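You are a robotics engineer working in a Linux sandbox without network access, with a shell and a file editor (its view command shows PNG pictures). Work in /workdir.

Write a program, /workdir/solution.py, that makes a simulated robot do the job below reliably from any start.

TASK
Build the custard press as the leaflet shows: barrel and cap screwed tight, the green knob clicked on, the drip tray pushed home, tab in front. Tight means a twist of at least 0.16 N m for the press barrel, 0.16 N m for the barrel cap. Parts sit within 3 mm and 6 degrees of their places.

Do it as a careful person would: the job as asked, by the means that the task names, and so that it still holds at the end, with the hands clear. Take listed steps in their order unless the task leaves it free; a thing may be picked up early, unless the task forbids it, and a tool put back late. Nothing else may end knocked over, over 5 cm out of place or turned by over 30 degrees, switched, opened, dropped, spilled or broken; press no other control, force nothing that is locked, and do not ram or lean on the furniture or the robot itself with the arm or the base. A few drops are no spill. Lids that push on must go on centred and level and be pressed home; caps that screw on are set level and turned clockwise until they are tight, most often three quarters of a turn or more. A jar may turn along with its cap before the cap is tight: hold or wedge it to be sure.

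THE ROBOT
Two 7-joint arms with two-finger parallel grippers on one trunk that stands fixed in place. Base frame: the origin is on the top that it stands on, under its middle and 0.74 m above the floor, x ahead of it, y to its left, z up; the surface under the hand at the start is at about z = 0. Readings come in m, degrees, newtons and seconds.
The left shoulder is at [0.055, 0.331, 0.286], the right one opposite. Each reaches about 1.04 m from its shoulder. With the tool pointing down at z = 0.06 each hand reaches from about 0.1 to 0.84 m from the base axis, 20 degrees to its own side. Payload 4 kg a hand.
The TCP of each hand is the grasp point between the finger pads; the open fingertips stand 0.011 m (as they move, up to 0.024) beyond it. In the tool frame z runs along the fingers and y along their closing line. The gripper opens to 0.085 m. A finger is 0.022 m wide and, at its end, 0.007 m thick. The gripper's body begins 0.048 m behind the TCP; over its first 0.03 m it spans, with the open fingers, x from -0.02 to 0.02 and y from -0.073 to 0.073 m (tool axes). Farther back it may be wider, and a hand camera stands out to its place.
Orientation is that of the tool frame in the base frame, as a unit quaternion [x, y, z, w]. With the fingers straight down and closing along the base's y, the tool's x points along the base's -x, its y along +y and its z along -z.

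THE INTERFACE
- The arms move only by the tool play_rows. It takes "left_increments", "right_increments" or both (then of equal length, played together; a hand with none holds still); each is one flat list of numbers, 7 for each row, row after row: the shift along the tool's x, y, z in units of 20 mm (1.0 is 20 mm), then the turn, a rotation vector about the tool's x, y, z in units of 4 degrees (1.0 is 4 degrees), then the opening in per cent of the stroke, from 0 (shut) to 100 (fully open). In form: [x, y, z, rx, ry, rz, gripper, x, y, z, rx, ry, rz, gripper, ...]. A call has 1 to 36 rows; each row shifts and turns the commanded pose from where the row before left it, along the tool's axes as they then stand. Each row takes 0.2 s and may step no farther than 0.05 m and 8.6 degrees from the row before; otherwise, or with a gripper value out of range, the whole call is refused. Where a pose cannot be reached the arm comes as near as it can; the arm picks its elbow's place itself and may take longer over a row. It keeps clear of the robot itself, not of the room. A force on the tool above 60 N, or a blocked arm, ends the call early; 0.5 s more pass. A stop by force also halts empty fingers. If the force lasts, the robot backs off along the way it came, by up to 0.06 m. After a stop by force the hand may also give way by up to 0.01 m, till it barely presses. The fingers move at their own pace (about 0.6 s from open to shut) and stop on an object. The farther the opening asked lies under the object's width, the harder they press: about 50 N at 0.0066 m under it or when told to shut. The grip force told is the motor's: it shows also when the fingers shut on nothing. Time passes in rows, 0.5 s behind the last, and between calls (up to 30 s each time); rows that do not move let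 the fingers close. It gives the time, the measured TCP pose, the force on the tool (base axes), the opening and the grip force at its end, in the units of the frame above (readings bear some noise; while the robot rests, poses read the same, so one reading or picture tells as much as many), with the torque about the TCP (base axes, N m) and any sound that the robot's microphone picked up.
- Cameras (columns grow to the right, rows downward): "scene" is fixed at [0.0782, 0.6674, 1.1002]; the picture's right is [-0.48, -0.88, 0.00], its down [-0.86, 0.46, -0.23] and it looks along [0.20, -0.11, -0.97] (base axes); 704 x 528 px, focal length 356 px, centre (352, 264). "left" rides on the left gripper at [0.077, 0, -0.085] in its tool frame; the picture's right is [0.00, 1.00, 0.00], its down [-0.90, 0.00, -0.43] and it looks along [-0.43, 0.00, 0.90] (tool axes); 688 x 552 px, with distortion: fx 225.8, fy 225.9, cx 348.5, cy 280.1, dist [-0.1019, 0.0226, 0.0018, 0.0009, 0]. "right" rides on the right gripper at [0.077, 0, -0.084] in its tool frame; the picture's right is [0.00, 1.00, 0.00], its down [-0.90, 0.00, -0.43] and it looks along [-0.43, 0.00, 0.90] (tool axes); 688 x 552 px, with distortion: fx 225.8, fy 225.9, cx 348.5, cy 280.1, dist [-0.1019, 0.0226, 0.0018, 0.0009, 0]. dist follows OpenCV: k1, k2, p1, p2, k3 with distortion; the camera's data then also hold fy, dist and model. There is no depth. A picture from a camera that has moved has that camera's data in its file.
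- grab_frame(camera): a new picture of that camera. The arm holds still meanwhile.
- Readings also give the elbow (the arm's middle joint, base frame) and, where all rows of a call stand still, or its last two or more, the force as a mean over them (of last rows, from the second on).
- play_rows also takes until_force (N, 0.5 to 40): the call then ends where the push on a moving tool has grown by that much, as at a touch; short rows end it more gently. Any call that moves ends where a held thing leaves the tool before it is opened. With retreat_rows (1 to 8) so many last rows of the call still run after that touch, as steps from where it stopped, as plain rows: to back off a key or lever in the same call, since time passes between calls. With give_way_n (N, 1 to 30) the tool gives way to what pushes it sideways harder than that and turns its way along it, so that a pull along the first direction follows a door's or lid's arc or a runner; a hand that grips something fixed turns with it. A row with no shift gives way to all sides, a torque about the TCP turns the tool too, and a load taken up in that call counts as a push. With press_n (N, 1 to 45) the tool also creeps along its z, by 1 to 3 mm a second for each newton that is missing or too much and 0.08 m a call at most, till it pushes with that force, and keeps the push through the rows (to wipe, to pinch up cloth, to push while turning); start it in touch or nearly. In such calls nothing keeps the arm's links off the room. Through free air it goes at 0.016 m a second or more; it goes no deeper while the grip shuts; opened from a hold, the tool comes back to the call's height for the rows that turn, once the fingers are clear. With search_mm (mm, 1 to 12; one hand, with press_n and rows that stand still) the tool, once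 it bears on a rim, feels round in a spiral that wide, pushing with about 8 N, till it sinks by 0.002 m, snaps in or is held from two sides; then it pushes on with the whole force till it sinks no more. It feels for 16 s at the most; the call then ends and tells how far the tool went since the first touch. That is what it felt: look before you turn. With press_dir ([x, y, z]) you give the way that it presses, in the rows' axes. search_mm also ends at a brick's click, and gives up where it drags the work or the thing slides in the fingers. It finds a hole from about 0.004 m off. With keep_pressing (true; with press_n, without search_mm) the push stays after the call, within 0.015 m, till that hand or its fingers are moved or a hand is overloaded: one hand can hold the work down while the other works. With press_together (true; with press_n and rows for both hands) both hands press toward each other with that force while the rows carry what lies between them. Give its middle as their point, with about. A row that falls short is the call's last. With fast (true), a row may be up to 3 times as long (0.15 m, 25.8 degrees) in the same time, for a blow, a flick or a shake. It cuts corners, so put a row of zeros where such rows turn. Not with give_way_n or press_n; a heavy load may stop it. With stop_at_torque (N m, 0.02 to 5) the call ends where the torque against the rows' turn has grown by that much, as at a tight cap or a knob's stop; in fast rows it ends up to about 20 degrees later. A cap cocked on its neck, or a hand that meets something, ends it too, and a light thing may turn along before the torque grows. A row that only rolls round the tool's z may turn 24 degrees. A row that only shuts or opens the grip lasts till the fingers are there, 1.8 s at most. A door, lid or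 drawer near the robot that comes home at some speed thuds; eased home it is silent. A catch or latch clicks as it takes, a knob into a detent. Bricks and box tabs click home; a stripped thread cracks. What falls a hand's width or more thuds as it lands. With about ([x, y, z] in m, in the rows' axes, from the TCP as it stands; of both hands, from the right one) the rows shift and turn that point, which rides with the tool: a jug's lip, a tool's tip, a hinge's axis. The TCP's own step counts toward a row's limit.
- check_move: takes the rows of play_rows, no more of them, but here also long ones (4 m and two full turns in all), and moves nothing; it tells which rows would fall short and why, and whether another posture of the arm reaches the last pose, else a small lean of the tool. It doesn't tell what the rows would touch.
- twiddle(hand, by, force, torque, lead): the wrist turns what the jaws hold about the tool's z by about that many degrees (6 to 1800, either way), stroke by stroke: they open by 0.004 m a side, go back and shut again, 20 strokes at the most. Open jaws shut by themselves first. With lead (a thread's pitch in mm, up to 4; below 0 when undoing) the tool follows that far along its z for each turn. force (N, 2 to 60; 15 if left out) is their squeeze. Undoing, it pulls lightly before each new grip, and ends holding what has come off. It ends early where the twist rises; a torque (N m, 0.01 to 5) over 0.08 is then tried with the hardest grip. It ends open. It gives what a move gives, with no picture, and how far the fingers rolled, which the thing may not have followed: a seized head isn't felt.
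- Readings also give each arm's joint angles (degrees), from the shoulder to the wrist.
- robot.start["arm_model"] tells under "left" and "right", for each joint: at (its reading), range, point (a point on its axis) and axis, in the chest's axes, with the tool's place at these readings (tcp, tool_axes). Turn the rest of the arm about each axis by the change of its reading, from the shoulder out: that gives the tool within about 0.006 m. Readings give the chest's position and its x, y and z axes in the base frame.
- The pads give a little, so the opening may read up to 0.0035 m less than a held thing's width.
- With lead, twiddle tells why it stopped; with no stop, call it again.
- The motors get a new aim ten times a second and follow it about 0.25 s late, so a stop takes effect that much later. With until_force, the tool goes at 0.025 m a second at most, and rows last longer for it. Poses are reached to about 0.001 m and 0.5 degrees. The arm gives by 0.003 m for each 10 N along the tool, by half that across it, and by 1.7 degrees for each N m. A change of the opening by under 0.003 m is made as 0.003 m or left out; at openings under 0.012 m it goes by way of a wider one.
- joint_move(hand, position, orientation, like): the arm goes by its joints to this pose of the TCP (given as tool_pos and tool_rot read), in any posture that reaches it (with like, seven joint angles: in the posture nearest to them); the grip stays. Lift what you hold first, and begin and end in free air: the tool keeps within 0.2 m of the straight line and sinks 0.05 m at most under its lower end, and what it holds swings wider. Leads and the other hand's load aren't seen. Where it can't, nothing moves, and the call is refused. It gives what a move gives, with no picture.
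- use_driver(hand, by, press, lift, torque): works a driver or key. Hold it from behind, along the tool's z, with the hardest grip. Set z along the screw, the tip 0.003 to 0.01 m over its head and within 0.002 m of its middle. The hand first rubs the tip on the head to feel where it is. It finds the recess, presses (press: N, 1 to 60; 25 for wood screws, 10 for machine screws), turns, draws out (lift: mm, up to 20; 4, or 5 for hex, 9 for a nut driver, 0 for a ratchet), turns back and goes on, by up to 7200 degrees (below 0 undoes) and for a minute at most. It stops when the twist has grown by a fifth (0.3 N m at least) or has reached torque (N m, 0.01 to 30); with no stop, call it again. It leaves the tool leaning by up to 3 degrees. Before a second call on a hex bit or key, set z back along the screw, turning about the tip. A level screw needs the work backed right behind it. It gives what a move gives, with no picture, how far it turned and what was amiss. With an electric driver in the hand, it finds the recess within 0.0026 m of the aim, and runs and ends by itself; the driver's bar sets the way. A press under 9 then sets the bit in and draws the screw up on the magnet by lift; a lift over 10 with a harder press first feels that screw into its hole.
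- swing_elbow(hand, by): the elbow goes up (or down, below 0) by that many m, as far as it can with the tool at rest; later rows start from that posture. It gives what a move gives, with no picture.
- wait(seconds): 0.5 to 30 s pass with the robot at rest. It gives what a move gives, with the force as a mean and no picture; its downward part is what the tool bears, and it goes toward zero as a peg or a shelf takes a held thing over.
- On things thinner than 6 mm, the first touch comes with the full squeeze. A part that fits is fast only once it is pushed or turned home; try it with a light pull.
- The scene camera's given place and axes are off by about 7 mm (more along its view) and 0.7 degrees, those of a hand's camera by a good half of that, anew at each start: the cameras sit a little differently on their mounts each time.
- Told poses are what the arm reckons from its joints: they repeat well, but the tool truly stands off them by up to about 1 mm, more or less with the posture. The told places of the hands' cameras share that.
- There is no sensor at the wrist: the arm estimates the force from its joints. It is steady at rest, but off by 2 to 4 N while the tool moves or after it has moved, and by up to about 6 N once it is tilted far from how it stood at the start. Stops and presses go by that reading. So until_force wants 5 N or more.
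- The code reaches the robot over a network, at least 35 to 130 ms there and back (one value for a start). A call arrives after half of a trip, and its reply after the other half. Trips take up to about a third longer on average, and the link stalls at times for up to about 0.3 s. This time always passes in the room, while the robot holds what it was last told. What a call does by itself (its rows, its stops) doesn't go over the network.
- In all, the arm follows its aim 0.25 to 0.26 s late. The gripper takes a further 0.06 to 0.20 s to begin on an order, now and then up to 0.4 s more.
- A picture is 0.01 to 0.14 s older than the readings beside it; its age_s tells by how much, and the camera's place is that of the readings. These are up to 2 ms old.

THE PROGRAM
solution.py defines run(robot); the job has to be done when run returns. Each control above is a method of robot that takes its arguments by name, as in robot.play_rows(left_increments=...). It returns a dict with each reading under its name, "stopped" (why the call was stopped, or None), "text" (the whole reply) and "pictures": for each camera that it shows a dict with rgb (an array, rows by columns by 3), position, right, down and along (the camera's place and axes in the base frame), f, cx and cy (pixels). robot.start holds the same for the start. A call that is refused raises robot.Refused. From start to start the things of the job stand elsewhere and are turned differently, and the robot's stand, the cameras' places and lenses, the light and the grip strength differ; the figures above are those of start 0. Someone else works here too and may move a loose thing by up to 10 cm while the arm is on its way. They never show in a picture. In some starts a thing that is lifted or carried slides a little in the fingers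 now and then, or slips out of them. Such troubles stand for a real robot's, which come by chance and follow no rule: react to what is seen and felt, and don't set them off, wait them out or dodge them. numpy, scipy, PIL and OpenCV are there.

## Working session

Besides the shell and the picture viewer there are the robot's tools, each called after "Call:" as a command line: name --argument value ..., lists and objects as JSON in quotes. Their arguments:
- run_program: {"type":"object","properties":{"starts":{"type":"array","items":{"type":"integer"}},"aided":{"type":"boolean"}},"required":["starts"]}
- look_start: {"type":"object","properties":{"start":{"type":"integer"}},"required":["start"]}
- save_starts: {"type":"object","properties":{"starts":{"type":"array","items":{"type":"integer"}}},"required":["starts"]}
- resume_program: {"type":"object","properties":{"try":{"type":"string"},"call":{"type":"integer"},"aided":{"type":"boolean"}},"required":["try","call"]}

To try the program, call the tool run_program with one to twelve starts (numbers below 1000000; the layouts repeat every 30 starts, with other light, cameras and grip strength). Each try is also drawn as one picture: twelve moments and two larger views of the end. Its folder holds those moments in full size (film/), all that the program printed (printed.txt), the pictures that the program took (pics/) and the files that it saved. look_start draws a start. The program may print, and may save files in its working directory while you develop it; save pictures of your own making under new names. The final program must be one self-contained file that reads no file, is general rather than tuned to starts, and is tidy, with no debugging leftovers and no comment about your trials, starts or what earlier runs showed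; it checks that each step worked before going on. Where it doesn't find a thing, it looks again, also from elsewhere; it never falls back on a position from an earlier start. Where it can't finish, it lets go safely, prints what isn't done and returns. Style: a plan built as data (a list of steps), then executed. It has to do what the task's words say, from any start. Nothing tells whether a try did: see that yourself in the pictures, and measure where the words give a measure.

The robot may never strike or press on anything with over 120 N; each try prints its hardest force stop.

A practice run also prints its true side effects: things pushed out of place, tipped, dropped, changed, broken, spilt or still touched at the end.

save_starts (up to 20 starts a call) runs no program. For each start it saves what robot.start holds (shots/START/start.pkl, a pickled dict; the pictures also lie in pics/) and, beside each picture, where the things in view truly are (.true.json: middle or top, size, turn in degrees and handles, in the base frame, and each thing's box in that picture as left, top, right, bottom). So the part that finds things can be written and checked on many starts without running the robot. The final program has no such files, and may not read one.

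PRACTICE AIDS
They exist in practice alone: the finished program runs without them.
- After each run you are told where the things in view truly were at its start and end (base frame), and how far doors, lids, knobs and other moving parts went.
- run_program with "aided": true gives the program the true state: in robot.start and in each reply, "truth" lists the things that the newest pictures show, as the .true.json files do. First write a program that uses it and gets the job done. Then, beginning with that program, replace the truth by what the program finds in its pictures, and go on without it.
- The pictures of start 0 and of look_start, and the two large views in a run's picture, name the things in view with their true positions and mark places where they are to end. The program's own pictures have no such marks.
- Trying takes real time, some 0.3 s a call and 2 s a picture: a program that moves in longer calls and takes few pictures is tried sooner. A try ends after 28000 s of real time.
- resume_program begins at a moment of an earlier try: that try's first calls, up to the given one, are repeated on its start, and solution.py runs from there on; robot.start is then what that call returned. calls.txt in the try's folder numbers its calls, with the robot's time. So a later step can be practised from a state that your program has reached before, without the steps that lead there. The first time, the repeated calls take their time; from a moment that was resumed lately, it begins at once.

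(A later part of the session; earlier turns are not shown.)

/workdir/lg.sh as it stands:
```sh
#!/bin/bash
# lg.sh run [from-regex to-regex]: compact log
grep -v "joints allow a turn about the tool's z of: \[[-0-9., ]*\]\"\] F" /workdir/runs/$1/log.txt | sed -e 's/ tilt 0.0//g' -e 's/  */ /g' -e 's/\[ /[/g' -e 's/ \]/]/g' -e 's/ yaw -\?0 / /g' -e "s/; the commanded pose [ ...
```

Call:
run_program --starts '[46,47,49,50,52,53,54,55,56,58]' --aided true

```text
start 46: the program ran to its end; ended at 1477 s after 794 calls; force stops 0; side effects: none; picture: runs/036_start46/film.png
truly, at the start (base frame, m): press stand middle [0.326, 0.209, 0.037], turned -136.0 degrees; steel nozzle middle [0.21, 0.318, 0.018], turned 105.0 degrees; blue nozzle middle [0.586, 0.435, 0.018], turned 102.0 degrees; seal ring middle [0.418, 0.432, 0.046], turned 66.0 degrees; press piston middle [0.185, -0.018, 0.062], turned -170.0 degrees; portion collar middle [0.381, 0.111, 0.01], turned 30.0 degrees; drip tray middle [0.275, 0.028, 0.018], turned -126.0 degrees; press barrel middle [0.099, 0.08, 0.028], turned -4.0 degrees; barrel cap middle [0.551, 0.276, 0.009], turned 39.0 degrees; palm knob middle [0.523, 0.383, 0.016], turned -21.0 degrees; nozzle holder middle [0.418, 0.432, 0.023], turned -114.0 degrees; custard press leaflet middle [0.581, 0.018, 0.133], turned -129.0 degrees; fried spring roll middle [0.591, 0.668, 0.012], turned -51.0 degrees; small cracker sandwich middle [0.672, 0.587, 0.011], turned -130.0 degrees; custard pot middle [0.739, 0.52, 0.015], turned -135.0 degrees; pink snack box right inner wall middle [0.709, 0.705, 0.001], turned to 0.0 degrees (shut 90.0, open 0.0)
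truly, at the end (base frame, m): press stand middle [0.327, 0.209, 0.037], turned -136.0 degrees; blue nozzle middle [0.301, 0.149, 0.059], turned 55.0 degrees; press piston middle [0.364, 0.209, 0.15], turned 79.0 degrees; portion collar middle [0.364, 0.21, 0.18], turned 89.0 degrees; drip tray middle [0.359, 0.214, 0.03], turned -136.0 degrees; press barrel middle [0.363, 0.21, 0.114], turned 44.0 degrees; barrel cap middle [0.363, 0.21, 0.161], turned 77.0 degrees; palm knob middle [0.364, 0.209, 0.214], turned -127.0 degrees; brown egg middle [-0.072, -0.233, 0.036], turned 45.0 degrees; brown egg middle [-0.12, -0.281, 0.036], turned 45.0 degrees; brown egg middle [-0.12, -0.185, 0.036], turned 45.0 degrees; brown egg middle [-0.168, -0.233, 0.036], turned 45.0 degrees; egg holder middle [-0.12, -0.233, 0.011], turned -135.0 degrees; long sleeve middle [-0.06, -0.138, 0.03], turned 45.0 degrees; lifting knob middle [0.0, -0.17, 0.018], turned 45.0 degrees; short sleeve middle [-0.016, -0.093, 0.015], turned 45.0 degrees
truly, parts that move: pink snack box right inner wall turns from 90 (shut) to 0 (open) degrees: 0 at the start, 0 to 0 on the way, 0 at the end; pink snack box right wall top turns from 90 (shut) to 0 (open) degrees: 0 at the start, 0 to 0 on the way, 0 at the end; pink snack box right front ear turns from 90 (shut) to 0 (open) degrees: -0 at the start, -0 to -0 on the way, -0 at the end
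Trouble: the barrel cap does not go in.
The custard press is built.

start 47: the program ran to its end; ended at 1561 s after 834 calls; force stops 0; side effects: none; picture: runs/036_start47/film.png
truly, at the start (base frame, m): press stand middle [0.33, 0.224, 0.037], turned -147.0 degrees; steel nozzle middle [0.321, 0.489, 0.018], turned -91.0 degrees; blue nozzle middle [0.479, 0.141, 0.018], turned -85.0 degrees; seal ring middle [0.475, 0.428, 0.046], turned 36.0 degrees; press piston middle [0.138, 0.041, 0.062], turned -135.0 degrees; portion collar middle [0.405, 0.077, 0.01], turned -18.0 degrees; drip tray middle [0.171, 0.149, 0.018], turned -147.0 degrees; press barrel middle [0.183, -0.034, 0.048], turned 51.0 degrees; barrel cap middle [0.501, 0.299, 0.009], turned 59.0 degrees; palm knob middle [0.595, 0.374, 0.016], turned -106.0 degrees; custard press leaflet middle [0.548, -0.019, 0.133], turned -140.0 degrees; fried spring roll middle [0.591, 0.668, 0.012], turned -51.0 degrees; nozzle holder middle [0.475, 0.428, 0.023], turned -144.0 degrees; small cracker sandwich middle [0.672, 0.587, 0.011], turned -130.0 degrees; pink snack box right inner wall middle [0.709, 0.705, 0.001], turned to 0.0 degrees (shut 90.0, open 0.0); custard pot middle [0.739, 0.52, 0.015], turned -135.0 degrees
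truly, at the end (base frame, m): press stand middle [0.33, 0.225, 0.037], turned -149.0 degrees; blue nozzle middle [0.294, 0.173, 0.059], turned -133.0 degrees; press piston middle [0.367, 0.218, 0.15], turned 116.0 degrees; portion collar middle [0.367, 0.218, 0.18], turned -126.0 degrees; drip tray middle [0.363, 0.224, 0.03], turned -149.0 degrees; press barrel middle [0.366, 0.218, 0.114], turned -56.0 degrees; barrel cap middle [0.366, 0.218, 0.161], turned -52.0 degrees; palm knob middle [0.367, 0.218, 0.214], turned -14.0 degrees; brown egg middle [-0.072, -0.233, 0.036], turned 45.0 degrees; brown egg middle [-0.12, -0.281, 0.036], turned 45.0 degrees; brown egg middle [-0.12, -0.185, 0.036], turned 45.0 degrees; brown egg middle [-0.168, -0.233, 0.036], turned 45.0 degrees; egg holder middle [-0.12, -0.233, 0.011], turned -135.0 degrees; long sleeve middle [-0.06, -0.138, 0.03], turned 45.0 degrees; lifting knob middle [0.0, -0.17, 0.018], turned 45.0 degrees; short sleeve middle [-0.016, -0.093, 0.015], turned 45.0 degrees
truly, parts that move: pink snack box right inner wall turns from 90 (shut) to 0 (open) degrees: 0 at the start, 0 to 0 on the way, 0 at the end
The custard press is built.

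start 49: the program ran to its end; ended at 1203 s after 631 calls; force stops 0; side effects: none; picture: runs/036_start49/film.png
truly, at the start (base frame, m): press stand middle [0.325, 0.143, 0.037], turned 175.0 degrees; steel nozzle middle [0.06, 0.227, 0.018], turned -85.0 degrees; blue nozzle middle [0.269, 0.436, 0.018], turned -98.0 degrees; seal ring middle [0.168, 0.407, 0.046], turned 98.0 degrees; press piston middle [0.257, -0.184, 0.062], turned 62.0 degrees; portion collar middle [0.413, 0.007, 0.01], turned 133.0 degrees; drip tray middle [0.194, -0.024, 0.018], turned -108.0 degrees; press barrel middle [0.074, -0.125, 0.048], turned 123.0 degrees; barrel cap middle [0.371, 0.288, 0.009], turned 68.0 degrees; palm knob middle [0.379, 0.385, 0.016], turned 117.0 degrees; custard press leaflet middle [0.565, 0.177, 0.133], turned -94.0 degrees; custard pot middle [0.305, 0.64, 0.015], turned -90.0 degrees; nozzle holder middle [0.168, 0.407, 0.023], turned -82.0 degrees; small cracker sandwich middle [0.21, 0.64, 0.011], turned -85.0 degrees
truly, at the end (base frame, m): press stand middle [0.325, 0.143, 0.037], turned 175.0 degrees; blue nozzle middle [0.263, 0.123, 0.059], turned 128.0 degrees; press piston middle [0.349, 0.116, 0.15], turned -64.0 degrees; portion collar middle [0.349, 0.116, 0.18], turned 11.0 degrees; drip tray middle [0.349, 0.123, 0.03], turned 175.0 degrees; press barrel middle [0.349, 0.116, 0.114], turned 68.0 degrees; barrel cap middle [0.349, 0.116, 0.161], turned 63.0 degrees; palm knob middle [0.349, 0.116, 0.214], turned -163.0 degrees; fried spring roll middle [0.095, 0.64, 0.012], turned -6.0 degrees; small cracker sandwich middle [0.21, 0.64, 0.011], turned -85.0 degrees; nozzle holder middle [0.168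, 0.407, 0.023], turned -82.0 degrees; pink snack box right inner wall middle [0.152, 0.75, 0.001], turned to 0.0 degrees (shut 90.0, open 0.0); custard pot middle [0.305, 0.64, 0.015], turned -90.0 degrees
truly, parts that move: pink snack box right lid wing turns from 90 (shut) to 0 (open) degrees: 0 at the start, 0 to 0 on the way, 0 at the end; pink snack box right inner wall turns from 90 (shut) to 0 (open) degrees: 0 at the start, 0 to 0 on the way, 0 at the end; pink snack box right outer wall turns from 90 (shut) to 0 (open) degrees: -0 at the start, -0 to -0 on the way, -0 at the end; pink snack box right back ear turns from 90 (shut) to 0 (open) degrees: 0 at the start, 0 to 0 on the way, 0 at the end; pink snack box right front ear turns from 90 (shut) to 0 (open) degrees: -0 at the start, -0 to -0 on the way, -0 at the end; pink snack box right wall top turns from 90 (shut) to 0 (open) degrees: 0 at the start, 0 to 0 on the way, 0 at the end
The custard press is built.

start 50: the program ran to its end; ended at 1543 s after 849 calls; force stops 0; side effects: none; picture: runs/036_start50/film.png
truly, at the start (base frame, m): press stand middle [0.41, 0.386, 0.037], turned 110.0 degrees; steel nozzle middle [0.418, 0.685, 0.018], turned -52.0 degrees; blue nozzle middle [0.164, 0.346, 0.018], turned -21.0 degrees; seal ring middle [0.231, 0.627, 0.046], turned 96.0 degrees; press piston middle [0.467, 0.221, 0.062], turned 0.0 degrees; portion collar middle [0.245, 0.409, 0.01], turned -160.0 degrees; drip tray middle [0.18, 0.238, 0.018], turned -108.0 degrees; press barrel middle [0.322, 0.143, 0.048], turned 88.0 degrees; barrel cap middle [0.382, 0.559, 0.009], turned 72.0 degrees; palm knob middle [0.331, 0.664, 0.016], turned 126.0 degrees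; small cracker sandwich middle [0.26, 0.89, 0.011], turned -85.0 degrees; fried spring roll middle [0.145, 0.89, 0.012], turned -6.0 degrees; nozzle holder middle [0.231, 0.627, 0.023], turned -84.0 degrees; custard pot middle [0.355, 0.89, 0.015], turned -90.0 degrees; pink snack box right inner wall middle [0.202, 1.0, 0.001], turned to 0.0 degrees (shut 90.0, open 0.0); lifting knob middle [0.32, -0.12, 0.018], turned 90.0 degrees
truly, at the end (base frame, m): press stand middle [0.41, 0.385, 0.037], turned 108.0 degrees; blue nozzle middle [0.368, 0.433, 0.059], turned -33.0 degrees; press piston middle [0.395, 0.351, 0.15], turned -38.0 degrees; portion collar middle [0.395, 0.351, 0.18], turned 58.0 degrees; drip tray middle [0.401, 0.354, 0.03], turned 108.0 degrees; press barrel middle [0.395, 0.352, 0.114], turned -117.0 degrees; barrel cap middle [0.395, 0.352, 0.161], turned 59.0 degrees; palm knob middle [0.395, 0.351, 0.214], turned 75.0 degrees; nozzle holder middle [0.232, 0.626, 0.023], turned -84.0 degrees
truly, parts that move: pink snack box right inner wall turns from 90 (shut) to 0 (open) degrees: 0 at the start, 0 to 0 on the way, 0 at the end; pink snack box right wall top turns from 90 (shut) to 0 (open) degrees: 0 at the start, 0 to 0 on the way, 0 at the end; pink snack box right lid wing turns from 90 (shut) to 0 (open) degrees: 0 at the start, 0 to 0 on the way, 0 at the end; pink snack box right front ear turns from 90 (shut) to 0 (open) degrees: -0 at the start, -0 to -0 on the way, -0 at the end
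Trouble: stopped (left hand): the held thing left the tool; the commanded pose is now the measured one.
The custard press is built.

start 52: the program ran to its end; ended at 3370 s after 746 calls; force stops 0; side effects: none; picture: runs/036_start52/film.png
truly, at the start (base frame, m): press stand middle [0.311, 0.22, 0.037], turned -44.0 degrees; steel nozzle middle [0.407, 0.578, 0.018], turned 103.0 degrees; blue nozzle middle [0.429, 0.485, 0.018], turned -109.0 degrees; seal ring middle [0.478, 0.412, 0.046], turned 46.0 degrees; press piston middle [0.316, -0.078, 0.062], turned 0.0 degrees; portion collar middle [0.455, 0.132, 0.01], turned 55.0 degrees; drip tray middle [0.237, 0.045, 0.018], turned -154.0 degrees; press barrel middle [0.08, 0.059, 0.048], turned 23.0 degrees; barrel cap middle [0.505, 0.226, 0.009], turned 18.0 degrees; palm knob middle [0.62, 0.3, 0.016], turned 61.0 degrees; nozzle holder middle [0.478, 0.412, 0.023], turned -134.0 degrees; custard press leaflet middle [0.622, 0.084, 0.133], turned -131.0 degrees; fried spring roll middle [0.591, 0.668, 0.012], turned -51.0 degrees; small cracker sandwich middle [0.672, 0.587, 0.011], turned -130.0 degrees; custard pot middle [0.739, 0.52, 0.015], turned -135.0 degrees
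truly, at the end (base frame, m): press stand middle [0.311, 0.22, 0.037], turned -44.0 degrees; blue nozzle middle [0.371, 0.199, 0.059], turned -34.0 degrees; press piston middle [0.309, 0.257, 0.15], turned 168.0 degrees; portion collar middle [0.455, 0.132, 0.01], turned 55.0 degrees; drip tray middle [0.304, 0.253, 0.03], turned -44.0 degrees; press barrel middle [0.309, 0.257, 0.114], turned -175.0 degrees; barrel cap middle [0.309, 0.256, 0.171], turned -160.0 degrees; palm knob middle [0.62, 0.3, 0.016], turned 61.0 degrees; brown egg middle [-0.072, -0.233, 0.036], turned 45.0 degrees; brown egg middle [-0.12, -0.281, 0.036], turned 45.0 degrees; brown egg middle [-0.12, -0.185, 0.036], turned 45.0 degrees; brown egg middle [-0.168, -0.233, 0.036], turned 45.0 degrees; egg holder middle [-0.12, -0.233, 0.011], turned -135.0 degrees; long sleeve middle [-0.06, -0.138, 0.03], turned 45.0 degrees; lifting knob middle [0.0, -0.17, 0.018], turned 45.0 degrees; short sleeve middle [-0.016, -0.093, 0.015], turned 45.0 degrees
truly, parts that move: pink snack box right inner wall turns from 90 (shut) to 0 (open) degrees: 0 at the start, 0 to 0 on the way, 0 at the end
Trouble: the barrel cap does not get tight.
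Trouble: the barrel cap does not get tight.
Trouble: the barrel cap does not get tight.
Trouble: the barrel cap does not get tight.
Trouble: the barrel cap does not get tight.
Trouble: the barrel cap does not get tight.
Not done: cap screwed tight; collar on the rod; knob clicked on.

start 53: the program ran to its end; ended at 1268 s after 665 calls; force stops 0; side effects: none; picture: runs/036_start53/film.png
truly, at the start (base frame, m): press stand middle [0.439, 0.132, 0.037], turned -139.0 degrees; steel nozzle middle [0.253, 0.363, 0.018], turned -116.0 degrees; blue nozzle middle [0.369, 0.264, 0.018], turned 79.0 degrees; seal ring middle [0.46, 0.41, 0.046], turned 45.0 degrees; press piston middle [0.211, 0.224, 0.062], turned 14.0 degrees; portion collar middle [0.147, 0.253, 0.01], turned 123.0 degrees; drip tray middle [0.26, 0.095, 0.018], turned -140.0 degrees; press barrel middle [0.062, 0.118, 0.028], turned 29.0 degrees; barrel cap middle [0.551, 0.291, 0.009], turned 40.0 degrees; palm knob middle [0.583, 0.382, 0.016], turned -51.0 degrees; custard press leaflet middle [0.615, 0.026, 0.133], turned -134.0 degrees; nozzle holder middle [0.46, 0.41, 0.023], turned -135.0 degrees; fried spring roll middle [0.591, 0.668, 0.012], turned -51.0 degrees; small cracker sandwich middle [0.672, 0.587, 0.011], turned -130.0 degrees; custard pot middle [0.739, 0.52, 0.015], turned -135.0 degrees; pink snack box right inner wall middle [0.709, 0.705, 0.001], turned to 0.0 degrees (shut 90.0, open 0.0)
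truly, at the end (base frame, m): press stand middle [0.439, 0.132, 0.037], turned -139.0 degrees; blue nozzle middle [0.411, 0.074, 0.059], turned 139.0 degrees; press piston middle [0.476, 0.13, 0.15], turned -105.0 degrees; portion collar middle [0.476, 0.131, 0.18], turned -156.0 degrees; drip tray middle [0.471, 0.135, 0.03], turned -139.0 degrees; press barrel middle [0.476, 0.131, 0.114], turned -8.0 degrees; barrel cap middle [0.476, 0.131, 0.161], turned -63.0 degrees; palm knob middle [0.476, 0.13, 0.214], turned -161.0 degrees; brown egg middle [-0.072, -0.233, 0.036], turned 45.0 degrees; brown egg middle [-0.12, -0.281, 0.036], turned 45.0 degrees; brown egg middle [-0.12, -0.185, 0.036], turned 45.0 degrees; brown egg middle [-0.168, -0.233, 0.036], turned 45.0 degrees; egg holder middle [-0.12, -0.233, 0.011], turned -135.0 degrees; long sleeve middle [-0.06, -0.138, 0.03], turned 45.0 degrees; lifting knob middle [0.0, -0.17, 0.018], turned 45.0 degrees; short sleeve middle [-0.016, -0.093, 0.015], turned 45.0 degrees
truly, parts that move: pink snack box right inner wall turns from 90 (shut) to 0 (open) degrees: 0 at the start, 0 to 0 on the way, 0 at the end
The custard press is built.

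start 54: the program ran to its end; ended at 1354 s after 727 calls; force stops 0; side effects: none; picture: runs/036_start54/film.png
truly, at the start (base frame, m): press stand middle [0.343, 0.206, 0.037], turned -138.0 degrees; steel nozzle middle [0.321, 0.424, 0.018], turned 71.0 degrees; blue nozzle middle [0.406, 0.066, 0.018], turned -38.0 degrees; seal ring middle [0.448, 0.419, 0.046], turned 49.0 degrees; press piston middle [0.156, 0.008, 0.062], turned 4.0 degrees; portion collar middle [0.24, -0.064, 0.01], turned 146.0 degrees; drip tray middle [0.238, 0.088, 0.018], turned -126.0 degrees; press barrel middle [0.082, 0.186, 0.048], turned 11.0 degrees; barrel cap middle [0.522, 0.242, 0.009], turned 1.0 degrees; palm knob middle [0.645, 0.318, 0.016], turned -135.0 degrees; nozzle holder middle [0.448, 0.419, 0.023], turned -131.0 degrees; custard press leaflet middle [0.644, 0.062, 0.133], turned -136.0 degrees; small cracker sandwich middle [0.672, 0.587, 0.011], turned -130.0 degrees; fried spring roll middle [0.59, 0.668, 0.012], turned -51.0 degrees; custard pot middle [0.739, 0.52, 0.015], turned -135.0 degrees
truly, at the end (base frame, m): press stand middle [0.343, 0.206, 0.037], turned -138.0 degrees; blue nozzle middle [0.316, 0.148, 0.059], turned -154.0 degrees; press piston middle [0.38, 0.205, 0.15], turned -104.0 degrees; portion collar middle [0.38, 0.205, 0.18], turned 106.0 degrees; drip tray middle [0.375, 0.21, 0.03], turned -138.0 degrees; press barrel middle [0.38, 0.205, 0.114], turned -52.0 degrees; barrel cap middle [0.38, 0.205, 0.161], turned -108.0 degrees; palm knob middle [0.38, 0.205, 0.214], turned -149.0 degrees; brown egg middle [-0.072, -0.233, 0.036], turned 45.0 degrees; brown egg middle [-0.12, -0.281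, 0.036], turned 45.0 degrees; brown egg middle [-0.12, -0.185, 0.036], turned 45.0 degrees; brown egg middle [-0.168, -0.233, 0.036], turned 45.0 degrees; egg holder middle [-0.12, -0.233, 0.011], turned -135.0 degrees; long sleeve middle [-0.06, -0.138, 0.03], turned 45.0 degrees; lifting knob middle [0.0, -0.17, 0.018], turned 45.0 degrees; short sleeve middle [-0.016, -0.093, 0.015], turned 45.0 degrees
truly, parts that move: pink snack box right inner wall turns from 90 (shut) to 0 (open) degrees: 0 at the start, 0 to 0 on the way, 0 at the end
The custard press is built.

start 55: the program ran to its end; ended at 1396 s after 766 calls; force stops 0; side effects: none; picture: runs/036_start55/film.png
truly, at the start (base frame, m): press stand middle [0.44, 0.547, 0.037], turned 91.0 degrees; steel nozzle middle [0.308, 0.679, 0.018], turned 169.0 degrees; blue nozzle middle [0.314, 0.602, 0.018], turned 61.0 degrees; seal ring middle [0.16, 0.76, 0.046], turned 77.0 degrees; press piston middle [0.182, 0.343, 0.062], turned -165.0 degrees; portion collar middle [0.322, 0.533, 0.01], turned 135.0 degrees; drip tray middle [0.226, 0.481, 0.018], turned 78.0 degrees; press barrel middle [0.309, 0.343, 0.028], turned 161.0 degrees; barrel cap middle [0.375, 0.768, 0.009], turned 70.0 degrees; palm knob middle [0.371, 0.89, 0.016], turned 56.0 degrees; brown egg middle [0.314, -0.016, 0.036], turned 90.0 degrees; brown egg middle [0.314, -0.084, 0.036], turned 90.0 degrees; nozzle holder middle [0.16, 0.76, 0.023], turned -103.0 degrees; brown egg middle [0.246, -0.016, 0.036], turned 90.0 degrees; lifting knob middle [0.32, 0.08, 0.018], turned 90.0 degrees; long sleeve middle [0.255, 0.06, 0.03], turned 90.0 degrees
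truly, at the end (base frame, m): press stand middle [0.441, 0.545, 0.037], turned 88.0 degrees; blue nozzle middle [0.417, 0.604, 0.059], turned 150.0 degrees; press piston middle [0.416, 0.519, 0.15], turned -78.0 degrees; portion collar middle [0.416, 0.519, 0.18], turned -67.0 degrees; drip tray middle [0.423, 0.518, 0.03], turned 87.0 degrees; press barrel middle [0.415, 0.519, 0.114], turned -32.0 degrees; barrel cap middle [0.415, 0.519, 0.161], turned -129.0 degrees; palm knob middle [0.416, 0.519, 0.214], turned 145.0 degrees; long sleeve middle [0.255, 0.06, 0.03], turned 90.0 degrees; short sleeve middle [0.255, 0.123, 0.015], turned 90.0 degrees; lifting knob middle [0.32, 0.08, 0.018], turned 90.0 degrees; brown egg middle [0.246, -0.016, 0.036], turned 90.0 degrees; brown egg middle [0.314, -0.016, 0.036], turned 90.0 degrees; egg holder middle [0.28, -0.05, 0.011], turned -90.0 degrees; brown egg middle [0.246, -0.084, 0.036], turned 90.0 degrees; brown egg middle [0.314, -0.084, 0.036], turned 90.0 degrees
truly, parts that move: pink snack box right inner wall turns from 90 (shut) to 0 (open) degrees: 0 at the start, 0 to 0 on the way, 0 at the end; pink snack box right wall top turns from 90 (shut) to 0 (open) degrees: 0 at the start, 0 to 0 on the way, 0 at the end
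The custard press is built.

start 56: the program ran to its end; ended at 2152 s after 851 calls; force stops 0; side effects: none; picture: runs/036_start56/film.png
truly, at the start (base frame, m): press stand middle [0.373, 0.206, 0.037], turned -36.0 degrees; steel nozzle middle [0.213, 0.393, 0.018], turned -28.0 degrees; blue nozzle middle [0.65, 0.275, 0.018], turned -26.0 degrees; seal ring middle [0.452, 0.453, 0.046], turned 59.0 degrees; press piston middle [0.116, 0.053, 0.062], turned -69.0 degrees; portion collar middle [0.254, 0.053, 0.01], turned -23.0 degrees; drip tray middle [0.161, 0.179, 0.018], turned -157.0 degrees; press barrel middle [0.05, 0.127, 0.048], turned 29.0 degrees; barrel cap middle [0.489, 0.298, 0.009], turned 46.0 degrees; palm knob middle [0.564, 0.337, 0.016], turned -16.0 degrees; custard press leaflet middle [0.479, -0.098, 0.133], turned -133.0 degrees; nozzle holder middle [0.452, 0.453, 0.023], turned -121.0 degrees; fried spring roll middle [0.591, 0.668, 0.012], turned -51.0 degrees; small cracker sandwich middle [0.672, 0.587, 0.011], turned -130.0 degrees; custard pot middle [0.739, 0.52, 0.015], turned -135.0 degrees; pink snack box right inner wall middle [0.709, 0.705, 0.001], turned to 0.0 degrees (shut 90.0, open 0.0)
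truly, at the end (base frame, m): press stand middle [0.373, 0.206, 0.037], turned -36.0 degrees; blue nozzle middle [0.435, 0.192, 0.059], turned -63.0 degrees; press piston middle [0.363, 0.255, 0.152], turned -148.0 degrees; portion collar middle [0.254, 0.053, 0.01], turned -23.0 degrees; drip tray middle [0.363, 0.237, 0.03], turned -36.0 degrees; press barrel middle [0.366, 0.243, 0.114], turned -2.0 degrees; barrel cap middle [0.362, 0.258, 0.171], turned -124.0 degrees; palm knob middle [0.564, 0.337, 0.016], turned -16.0 degrees; brown egg middle [-0.072, -0.233, 0.036], turned 45.0 degrees; brown egg middle [-0.12, -0.281, 0.036], turned 45.0 degrees; brown egg middle [-0.12, -0.185, 0.036], turned 45.0 degrees; brown egg middle [-0.168, -0.233, 0.036], turned 45.0 degrees; egg holder middle [-0.12, -0.233, 0.011], turned -135.0 degrees; long sleeve middle [-0.06, -0.138, 0.03], turned 45.0 degrees; lifting knob middle [0.0, -0.17, 0.018], turned 45.0 degrees; short sleeve middle [-0.016, -0.093, 0.015], turned 45.0 degrees
truly, parts that move: pink snack box right inner wall turns from 90 (shut) to 0 (open) degrees: 0 at the start, 0 to 0 on the way, 0 at the end
Trouble: the barrel cap does not get tight.
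Trouble: the barrel cap is not between the fingers.
Trouble: the barrel cap does not get tight.
Trouble: the barrel cap is no longer where it was.
Trouble: the barrel cap is nowhere in sight.
Trouble: the arm fell short.
Not done: cap screwed tight; collar on the rod; knob clicked on.

start 58: the program ran to its end; ended at 1233 s after 664 calls; force stops 0; side effects: none; picture: runs/036_start58/film.png
truly, at the start (base frame, m): press stand middle [0.279, 0.578, 0.037], turned 91.0 degrees; steel nozzle middle [0.186, 0.933, 0.016], turned -163.0 degrees; blue nozzle middle [0.12, 0.655, 0.018], turned 62.0 degrees; seal ring middle [0.233, 0.802, 0.046], turned 91.0 degrees; press piston middle [0.32, 0.285, 0.062], turned 17.0 degrees; portion collar middle [0.497, 0.415, 0.01], turned -116.0 degrees; drip tray middle [0.27, 0.421, 0.018], turned -87.0 degrees; press barrel middle [0.171, 0.337, 0.048], turned 87.0 degrees; barrel cap middle [0.342, 0.746, 0.009], turned -118.0 degrees; palm knob middle [0.325, 0.867, 0.016], turned 68.0 degrees; nozzle holder middle [0.233, 0.802, 0.023], turned -89.0 degrees; brown egg middle [0.314, -0.016, 0.036], turned 90.0 degrees; brown egg middle [0.314, -0.084, 0.036], turned 90.0 degrees; lifting knob middle [0.32, 0.08, 0.018], turned 90.0 degrees; brown egg middle [0.246, -0.016, 0.036], turned 90.0 degrees; long sleeve middle [0.255, 0.06, 0.03], turned 90.0 degrees
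truly, at the end (base frame, m): press stand middle [0.279, 0.577, 0.037], turned 90.0 degrees; blue nozzle middle [0.255, 0.636, 0.059], turned -160.0 degrees; press piston middle [0.254, 0.55, 0.15], turned 105.0 degrees; portion collar middle [0.254, 0.551, 0.18], turned -23.0 degrees; drip tray middle [0.261, 0.55, 0.03], turned 90.0 degrees; press barrel middle [0.254, 0.55, 0.114], turned -174.0 degrees; barrel cap middle [0.254, 0.55, 0.161], turned 45.0 degrees; palm knob middle [0.254, 0.55, 0.214], turned -30.0 degrees; long sleeve middle [0.255, 0.06, 0.03], turned 90.0 degrees; short sleeve middle [0.255, 0.123, 0.015], turned 90.0 degrees; lifting knob middle [0.32, 0.08, 0.018], turned 90.0 degrees; brown egg middle [0.246, -0.016, 0.036], turned 90.0 degrees; brown egg middle [0.314, -0.016, 0.036], turned 90.0 degrees; egg holder middle [0.28, -0.05, 0.011], turned -90.0 degrees; brown egg middle [0.246, -0.084, 0.036], turned 90.0 degrees; brown egg middle [0.314, -0.084, 0.036], turned 90.0 degrees
truly, parts that move: pink snack box right inner wall turns from 90 (shut) to 0 (open) degrees: 0 at the start, 0 to 0 on the way, 0 at the end; pink snack box right wall top turns from 90 (shut) to 0 (open) degrees: 0 at the start, 0 to 0 on the way, 0 at the end
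The custard press is built.
```

```bash
cd /workdir; for s in 46 47 49 50 52 53 54 55 56 58; do echo "== $s"; ./lg.sh 036_start$s | grep -E "MESSED|MESS trouble|MESS .*None|!! |stops so far|grasp .*lean [3-9][0-9]/|grasp .*lean [0-9]*/1[0-9][0-9]|grasp .*lean [0-9]*/[3-9][0-9]" | grep -vE "!! (assemble|pick)" | sed -e 's/\[[0-9]* p\([0-9]*\) \([0-9]*\)s\]/p\1/' -e 's/ held \[.*//' -e 's/ yaw.*//' -e 's/stopped.*left the tool/SLIP/' -e 's/ -> cost//' -e 's/ w [0-9.]*$//' -e 's/MESSED \([a-z ]*\) \[[^]]*\]/M \1/' -e 's/  */ /g' | cut -c1-100 | awk '{printf "%s; ", $0}' | cut -c1-900; echo; done
```

```text
== 46
p19 grasp barrel cap 3.9 lean 45/45; p23 M barrel cap tilt 90.0; p26 grasp barrel cap 2.7 lean 18/105; p30 M barrel cap; p35 grasp collar 5.1 lean 45/45; p39 M collar tilt 90.0; p85 grasp barrel 6.6 lean 70/25; p86 !! REFUSED joint_move it found no way there; nothing moved [0.6 18.2 -1. 108.3 -21.7 70. -45.]; p86 !! REFUSED joint_move it found no way there; nothing moved [0.6 18.1 -1. 108.2 -21.7 70.1 -45.]; p111 !! insert the barrel cap does not go in; p117 grasp barrel cap 9.7 lean 45/135; p124 grasp barrel cap 4.9 lean 48/45; p141 grasp collar 6.5 lean 35/55; 

== 47
p19 grasp barrel cap 3.6 lean 45/45; p23 M barrel cap tilt 90.0; p26 grasp barrel cap 2.5 lean 35/125; p30 M barrel cap; p35 grasp knob 3.8 lean 45/45; p39 M knob tilt 86.0; p42 grasp knob 3.0 lean 21/105; p46 M knob tilt 180.0; p112 grasp barrel cap 9.5 lean 45/135; p119 grasp barrel cap 4.6 lean 45/45; p146 grasp knob 9.5 lean 55/125; p165 grasp knob 4.1 lean 38/55; 

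== 49
p19 grasp knob 3.9 lean 45/45; p23 M knob tilt 88.5; p26 grasp knob 2.7 lean 47/135; p30 M knob tilt 180.0; p33 !! grasp the collar is no longer where it was; p33 MESS trouble the collar is no longer where it was; p49 grasp steel nozzle 4.0 lean 35/35; p119 grasp knob 9.6 lean 55/125; p126 grasp knob 2.6 lean 39/25; 

== 50
p19 grasp barrel cap 4.4 lean 35/35; p23 M barrel cap tilt 90.0; p26 grasp barrel cap 2.6 lean 35/125; p30 M barrel cap; p35 grasp knob 3.9 lean 45/45; p39 M knob tilt 88.7; p42 grasp knob 3.0 lean 32/115; p46 M knob tilt 180.0; p51 grasp drip tray 5.5 lean 45/45; p72 grasp blue nozzle 4.5 lean 35/35; p100 !! insert SLIP; p105 grasp barrel 26.9 lean 32/85; p106 !! REFUSED joint_move it found no way there; nothing moved [75.6 47.7 3.1 120.9 51.7 62.2 -40.6; p132 grasp barrel cap 9.6 lean 45/135; p139 grasp barrel cap 4.9 lean 46/45; p166 grasp knob 11.9 lean 45/135; p173 grasp knob 3.2 lean 41/25; 

== 52
p19 grasp barrel cap 3.6 lean 45/45; p23 M barrel cap tilt 90.0; p26 grasp barrel cap 2.9 lean 25/115; p30 M barrel cap tilt 180.0; p35 grasp barrel 3.5 lean 65/65; p39 M barrel tilt 95.0; p42 grasp barrel 2.5 lean 31/125; p46 M barrel tilt 95.0; p92 grasp barrel 3.9 lean 22/75; 

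== 53
p19 grasp steel nozzle 3.7 lean 55/55; p23 M steel nozzle tilt 58.0; p26 grasp steel nozzle 5.1 lean 27/85; p30 M steel nozzle tilt 180.0; p33 !! grasp the barrel cap is no longer where it was; p33 MESS trouble the barrel cap is no longer where it was; p49 grasp steel nozzle 9.6 lean 45/135; p56 grasp steel nozzle 3.6 lean 34/25; p86 grasp barrel 4.4 lean 28/75; 

== 54
p19 grasp knob 3.8 lean 45/45; p23 M knob tilt 86.0; p26 grasp knob 3.0 lean 35/115; p30 M knob tilt 180.0; p35 grasp barrel 3.4 lean 65/65; p39 M barrel tilt 95.0; p42 grasp barrel 2.9 lean 28/115; p46 M barrel tilt 95.0; p92 grasp barrel 4.3 lean 32/65; p139 grasp knob 9.7 lean 45/135; p146 grasp knob 3.0 lean 41/25; 

== 55
p21 grasp barrel cap 3.5 lean 45/45; p25 M barrel cap tilt 90.0; p28 grasp barrel cap 3.3 lean 27/115; p32 M barrel cap; p37 grasp piston 3.8 lean 75/75; p41 M piston tilt 98.0; p87 grasp barrel 7.7 lean 22/85; p104 grasp piston 6.9 lean 33/65; p121 grasp barrel cap 9.9 lean 45/135; p128 grasp barrel cap 4.7 lean 48/45; 

== 56
p17 !! grasp the barrel is no longer where it was; p17 MESS trouble the barrel is no longer where it was; p22 grasp barrel cap 3.9 lean 45/45; p26 M barrel cap tilt 90.0; p29 grasp barrel cap 2.7 lean 35/125; p33 M barrel cap; p109 !! grasp the barrel cap is not between the fingers; p129 !! grasp the barrel cap is no longer where it was; p149 !! find the barrel cap is nowhere in sight; p171 !! REFUSED joint_move it found no way there; nothing moved [103.8 11. -1.2 81.4 -5.3 92.4 61.3]; p171 !! REFUSED joint_move it found no way there; nothing moved [103.8 11. -1.2 82.3 -5.4 91.6 61.2]; p171 !! REFUSED joint_move it found no way there; nothing moved [103.8 11. -1.2 82.3 -5.4 91.6 61.2]; p171 !! grasp the arm fell short; 

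== 58
p19 !! grasp the collar is no longer where it was; p19 MESS trouble the collar is no longer where it was; p24 grasp knob 3.9 lean 45/45; p28 M knob tilt 86.0; p31 grasp knob 2.8 lean 21/105; p35 M knob tilt 180.0; p51 grasp steel nozzle 4.9 lean 9/55; p124 grasp knob 10.1 lean 45/135; p131 grasp knob 2.8 lean 41/25; 
```

```bash
cd /workdir && for s in 46 52 56; do echo "== $s"; ./lg.sh 036_start$s | sed -n '/assemble barrel cap/,$p' | grep -vE "sightings|!! (assemble|pick)|^\S* \S* \S* (find|pick|recover|set_down)" | cut -c1-190 | head -28; done
```

```text
== 46
[507 p103 860s] assemble barrel cap
[517 p105 871s] locate barrel cap -> True [320.4 553.2 0.] yaw -0
[528 p108 886s] grasp barrel cap -> cost 0.5 lean 0/0 w 57.2 held [-0.2 0.3 23.9]
[530 p109 888s] inspect -> q 0.86 took [0. -0. -0.] p-0.0 at [-206.2 -278.4 30.] ERR [0.2 0.6 0.1] tilt 180
[530 p109 888s] insert barrel cap
[535 p110 895s] inspect -> q 0.80 took [-0. -0. 0.] p0.0 at [-0.3 -0. 238.3] tilt 0.1 ERR [-0. 0.1 -0.2] tilt 180
[537 p111 897s] inspect -> q 0.79 took [-0. 0. 0.] p0.0 at [0.1 -0. 212.4] tilt 0.1 ERR [-0.6 0.9 -0.3] tilt 180
[542 p111 907s] . play_rows {'until_force': 6} ["stopped in row 28: FORCE's line, as far along as the tool got"] F [-1.9 0.7 2.1]
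[543 p111 924s] . play_rows {'press_n': 8, 'search_mm': 4} ['the left tool went since the first touch: [0.0005, -0.0007, 0.0]'] F [-0.8 3.1 8.6]
[543 p111 924s] press -> [-0.1 0.6 161.3] tilt 0.1
[544 p111 925s] . play_rows {'until_force': 6} ["stopped in row 3: FORCE's line, as far along as the tool got"] F [-1. 0.3 1.5]
[545 p111 942s] . play_rows {'press_n': 25, 'search_mm': 4} ['the left tool went since the first touch: [0.0, 0.0, 0.0]'] F [-3. 2.5 7.5]
[545 p111 942s] press -> [0.2 0.9 161.3] tilt 0.1
[546 p111 943s] . play_rows {'until_force': 6} ["stopped in row 3: FORCE's line, as far along as the tool got"] F [-1.6 1.3 1.1]
[546 p111 943s] !! insert the barrel cap does not go in
[552 p112 956s] inspect -> q 0.76 took [0. -0. -0.] p-0.0 at [126.5 133.1 63.7] tilt 0.3 ERR [-0.2 0.1 0.4] tilt 180
[555 p112 963s] . play_rows {'until_force': 6} ["stopped in row 7: FORCE's line, as far along as the tool got"] F [-0.5 -0.7 0.9]
[557 p112 966s] assemble barrel cap
[565 p114 975s] locate barrel cap -> True [364.7 25.6 17.8] tilt 180.0 yaw -180
[570 p115 1015s] confirm barrel cap -> True q 0.69 moved [-0.7 -0.9]
[578 p117 1023s] grasp barrel cap -> cost 9.7 lean 45/135 w 58.3 held [-2.9 -0.1 10.3]
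[580 p118 1025s] inspect -> q 0.91 took [-0. 0.1 0.] p0.0 at [127.9 134.6 47.3] tilt 179.9 ERR [-0.6 -0.2 1.4] tilt 180
[584 p119 1036s] inspect -> q 0.71 took [0. -0.1 -0.] p0.0 at [188. 96.4 93.3] tilt 89.9 ERR [-0.7 0.1 0.5] tilt 90
[587 p119 1043s] . play_rows {'until_force': 6} ["stopped in row 7: FORCE's line, as far along as the tool got"] F [0.3 0.9 3.8]
[597 p121 1056s] locate barrel cap -> True [288.7 15.1 29.8] tilt 90.0 yaw -125
[609 p124 1080s] grasp barrel cap -> cost 4.9 lean 48/45 w 58.9 held [9.7 -0.5 20.]
[611 p125 1082s] inspect -> q 0.92 took [-0. 0. 0.] p0.0 at [188.5 89.5 59.6] tilt 89.8 ERR [0.8 -0.4 -1.6] tilt 90
[615 p126 1093s] inspect -> q 0.86 took [-0. 0. 0.] p0.0 at [196.5 98.5 63.9] tilt 0.2 ERR [0.7 -0. -0.3] tilt 0
== 52
[552 p114 942s] assemble barrel cap
[560 p116 950s] locate barrel cap -> True [507.8 251.9 0.] yaw -0
[572 p119 970s] grasp barrel cap -> cost 0.3 lean 0/0 w 58.7 held [-0.1 -0.3 24.]
[574 p120 972s] inspect -> q 0.89 took [0. -0. 0.] p0.0 at [144.8 132.5 29.8] tilt 0.1 ERR [-0.8 -0.4 -0.7] tilt 180
[574 p120 972s] insert barrel cap
[578 p121 978s] inspect -> q 0.82 took [-0. -0. 0.] p-0.0 at [-0.2 0.2 237.8] tilt 0.1 ERR [-0.3 -0.3 -0.7] tilt 180
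[580 p122 980s] inspect -> q 0.81 took [-0. 0. 0.] p0.0 at [0.2 -0.2 213.] tilt 0.1 ERR [-0. -0.7 -0.9] tilt 180
[585 p122 990s] . play_rows {'until_force': 6} ["stopped in row 30: FORCE's line, as far along as the tool got"] F [-0.4 1.8 -1.9]
[586 p122 1007s] . play_rows {'press_n': 8, 'search_mm': 4} ['the left tool went since the first touch: [-0.0016, 0.0006, -0.0011]'] F [-2.7 -1.4 7.3]
[586 p122 1007s] press -> [-1.1 -0.5 161.] tilt 0.1
[587 p122 1008s] . play_rows {'until_force': 6} ["stopped in row 2: FORCE's line, as far along as the tool got"] F [-1. 0.5 0.]
[587 p122 1008s] insert barrel cap -> [-0.9 -0.5 160.9] tilt 0.2
[588 p122 1071s] . twiddle {'by': 1200, 'force': 30, 'torque': 0.25, 'lead': 2} ['fingers rolled: 850.0', 'strokes: 6'] F [-1.2 0.8 -1.]
[589 p122 1130s] . twiddle {'by': 1200, 'force': 30, 'torque': 0.25, 'lead': 2} ['fingers rolled: 720.0', 'strokes: 5'] F [-1.3 -0.3 -1.6]
[590 p122 1189s] . twiddle {'by': 1200, 'force': 30, 'torque': 0.25, 'lead': 2} ['fingers rolled: 720.0', 'strokes: 5'] F [0. 0.3 -1.2]
[591 p122 1249s] . twiddle {'by': 1200, 'force': 30, 'torque': 0.25, 'lead': 2} ['fingers rolled: 720.0', 'strokes: 5'] F [-1.5 0.2 -0.7]
[592 p122 1308s] . twiddle {'by': 1200, 'force': 30, 'torque': 0.25, 'lead': 2} ['fingers rolled: 720.0', 'strokes: 5'] F [-1.9 -0.2 0.5]
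[593 p122 1368s] . twiddle {'by': 1200, 'force': 30, 'torque': 0.25, 'lead': 2} ['fingers rolled: 720.0', 'strokes: 5'] F [-1. -1.1 0.5]
[596 p122 1374s] assemble barrel cap
[604 p124 1384s] locate barrel cap -> True [309.6 256.6 162.1] yaw -44
[616 p127 1402s] grasp barrel cap -> cost 0.1 lean 0/0 w 58.1 held [0.2 -0.3 23.5]
[617 p127 1465s] . twiddle {'by': 1200, 'force': 30, 'torque': 0.25, 'lead': 2} ['fingers rolled: 850.0', 'strokes: 6'] F [-0.8 1.3 -1.5]
[618 p127 1525s] . twiddle {'by': 1200, 'force': 30, 'torque': 0.25, 'lead': 2} ['fingers rolled: 720.0', 'strokes: 5'] F [-1.6 -0.6 -1.1]
[619 p127 1584s] . twiddle {'by': 1200, 'force': 30, 'torque': 0.25, 'lead': 2} ['fingers rolled: 720.0', 'strokes: 5'] F [-0.2 -1.3 -2.6]
[620 p127 1644s] . twiddle {'by': 1200, 'force': 30, 'torque': 0.25, 'lead': 2} ['fingers rolled: 720.0', 'strokes: 5'] F [-1.7 1.3 -1.5]
[621 p127 1704s] . twiddle {'by': 1200, 'force': 30, 'torque': 0.25, 'lead': 2} ['fingers rolled: 720.0', 'strokes: 5'] F [-2.4 0.4 0.1]
[622 p127 1763s] . twiddle {'by': 1200, 'force': 30, 'torque': 0.25, 'lead': 2} ['fingers rolled: 720.0', 'strokes: 5'] F [-1.1 1. -1.3]
[625 p127 1769s] assemble barrel cap
== 56
[480 p97 802s] assemble barrel cap
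[489 p99 813s] locate barrel cap -> True [337.7 568.3 0.] yaw -0
[502 p102 838s] grasp barrel cap -> cost 0.4 lean 0/0 w 58.7 held [-0. 0.2 23.8]
[504 p103 839s] inspect -> q 0.87 took [0. -0. -0.] p0.0 at [-215.3 245.6 30.8] tilt 0.1 ERR [-0.7 0.4 0.3] tilt 180
[504 p103 839s] insert barrel cap
[509 p104 846s] inspect -> q 0.81 took [-0. -0. 0.] p0.0 at [0.4 0.2 237.8] tilt 0.3 ERR [-0. 0.2 0.3] tilt 180
[511 p105 848s] inspect -> q 0.80 took [-0. 0. 0.] p0.0 at [0.1 0.3 213.1] tilt 0.4 ERR [-0.1 -0.1 0.] tilt 180
[516 p105 858s] . play_rows {'until_force': 6} ["stopped in row 28: FORCE's line, as far along as the tool got"] F [-1.2 0. 3.2]
[517 p105 875s] . play_rows {'press_n': 8, 'search_mm': 4} ['the left tool went since the first touch: [0.0007, 0.0015, -0.0002]'] F [-2.7 1. 9.]
[517 p105 875s] press -> [-0.6 2.1 161.5] tilt 0.1
[518 p105 876s] . play_rows {'until_force': 6} ["stopped in row 3: FORCE's line, as far along as the tool got"] F [-0.5 1. 1.4]
[519 p105 893s] . play_rows {'press_n': 25, 'search_mm': 4} ['the left tool went since the first touch: [0.0003, -0.001, -0.0009]'] F [-2.2 0.2 5.5]
[519 p105 893s] press -> [0.3 1.7 160.3] tilt 0.3
[520 p105 894s] . play_rows {'until_force': 6} ["stopped in row 3: FORCE's line, as far along as the tool got"] F [0.4 -0.5 2.3]
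[520 p105 894s] insert barrel cap -> [0.5 1.5 160.2] tilt 0.3
[521 p105 955s] . twiddle {'by': 1200, 'force': 30, 'torque': 0.25, 'lead': 2} ['fingers rolled: 800.0', 'strokes: 5'] F [-0.6 1.7 3.2]
[522 p105 1018s] . twiddle {'by': 1200, 'force': 30, 'torque': 0.25, 'lead': 2} ['fingers rolled: 800.0', 'strokes: 5'] F [1.3 -1.3 0.9]
[523 p105 1078s] . twiddle {'by': 1200, 'force': 30, 'torque': 0.25, 'lead': 2} ['fingers rolled: 720.0', 'strokes: 5'] F [0.1 0.6 0.8]
[524 p105 1138s] . twiddle {'by': 1200, 'force': 30, 'torque': 0.25, 'lead': 2} ['fingers rolled: 720.0', 'strokes: 5'] F [-0.2 1.3 0.7]
[525 p105 1198s] . twiddle {'by': 1200, 'force': 30, 'torque': 0.25, 'lead': 2} ['fingers rolled: 720.0', 'strokes: 5'] F [-1.6 0.4 2.8]
[526 p105 1257s] . twiddle {'by': 1200, 'force': 30, 'torque': 0.25, 'lead': 2} ['fingers rolled: 720.0', 'strokes: 5'] F [0. 0.3 2.1]
[529 p105 1262s] assemble barrel cap
[540 p107 1287s] locate barrel cap -> True [366.9 246.8 149.8] yaw -36
[544 p108 1295s] confirm barrel cap -> True q 0.45 moved [-3. 11.]
[547 p109 1300s] confirm barrel cap -> False q 0.22 moved [0. 0.]
[547 p109 1300s] !! grasp the barrel cap is not between the fingers
[549 p109 1303s] assemble barrel cap
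[557 p111 1311s] locate barrel cap -> True [365.5 246.9 158.2] tilt 3.0 yaw -36
```

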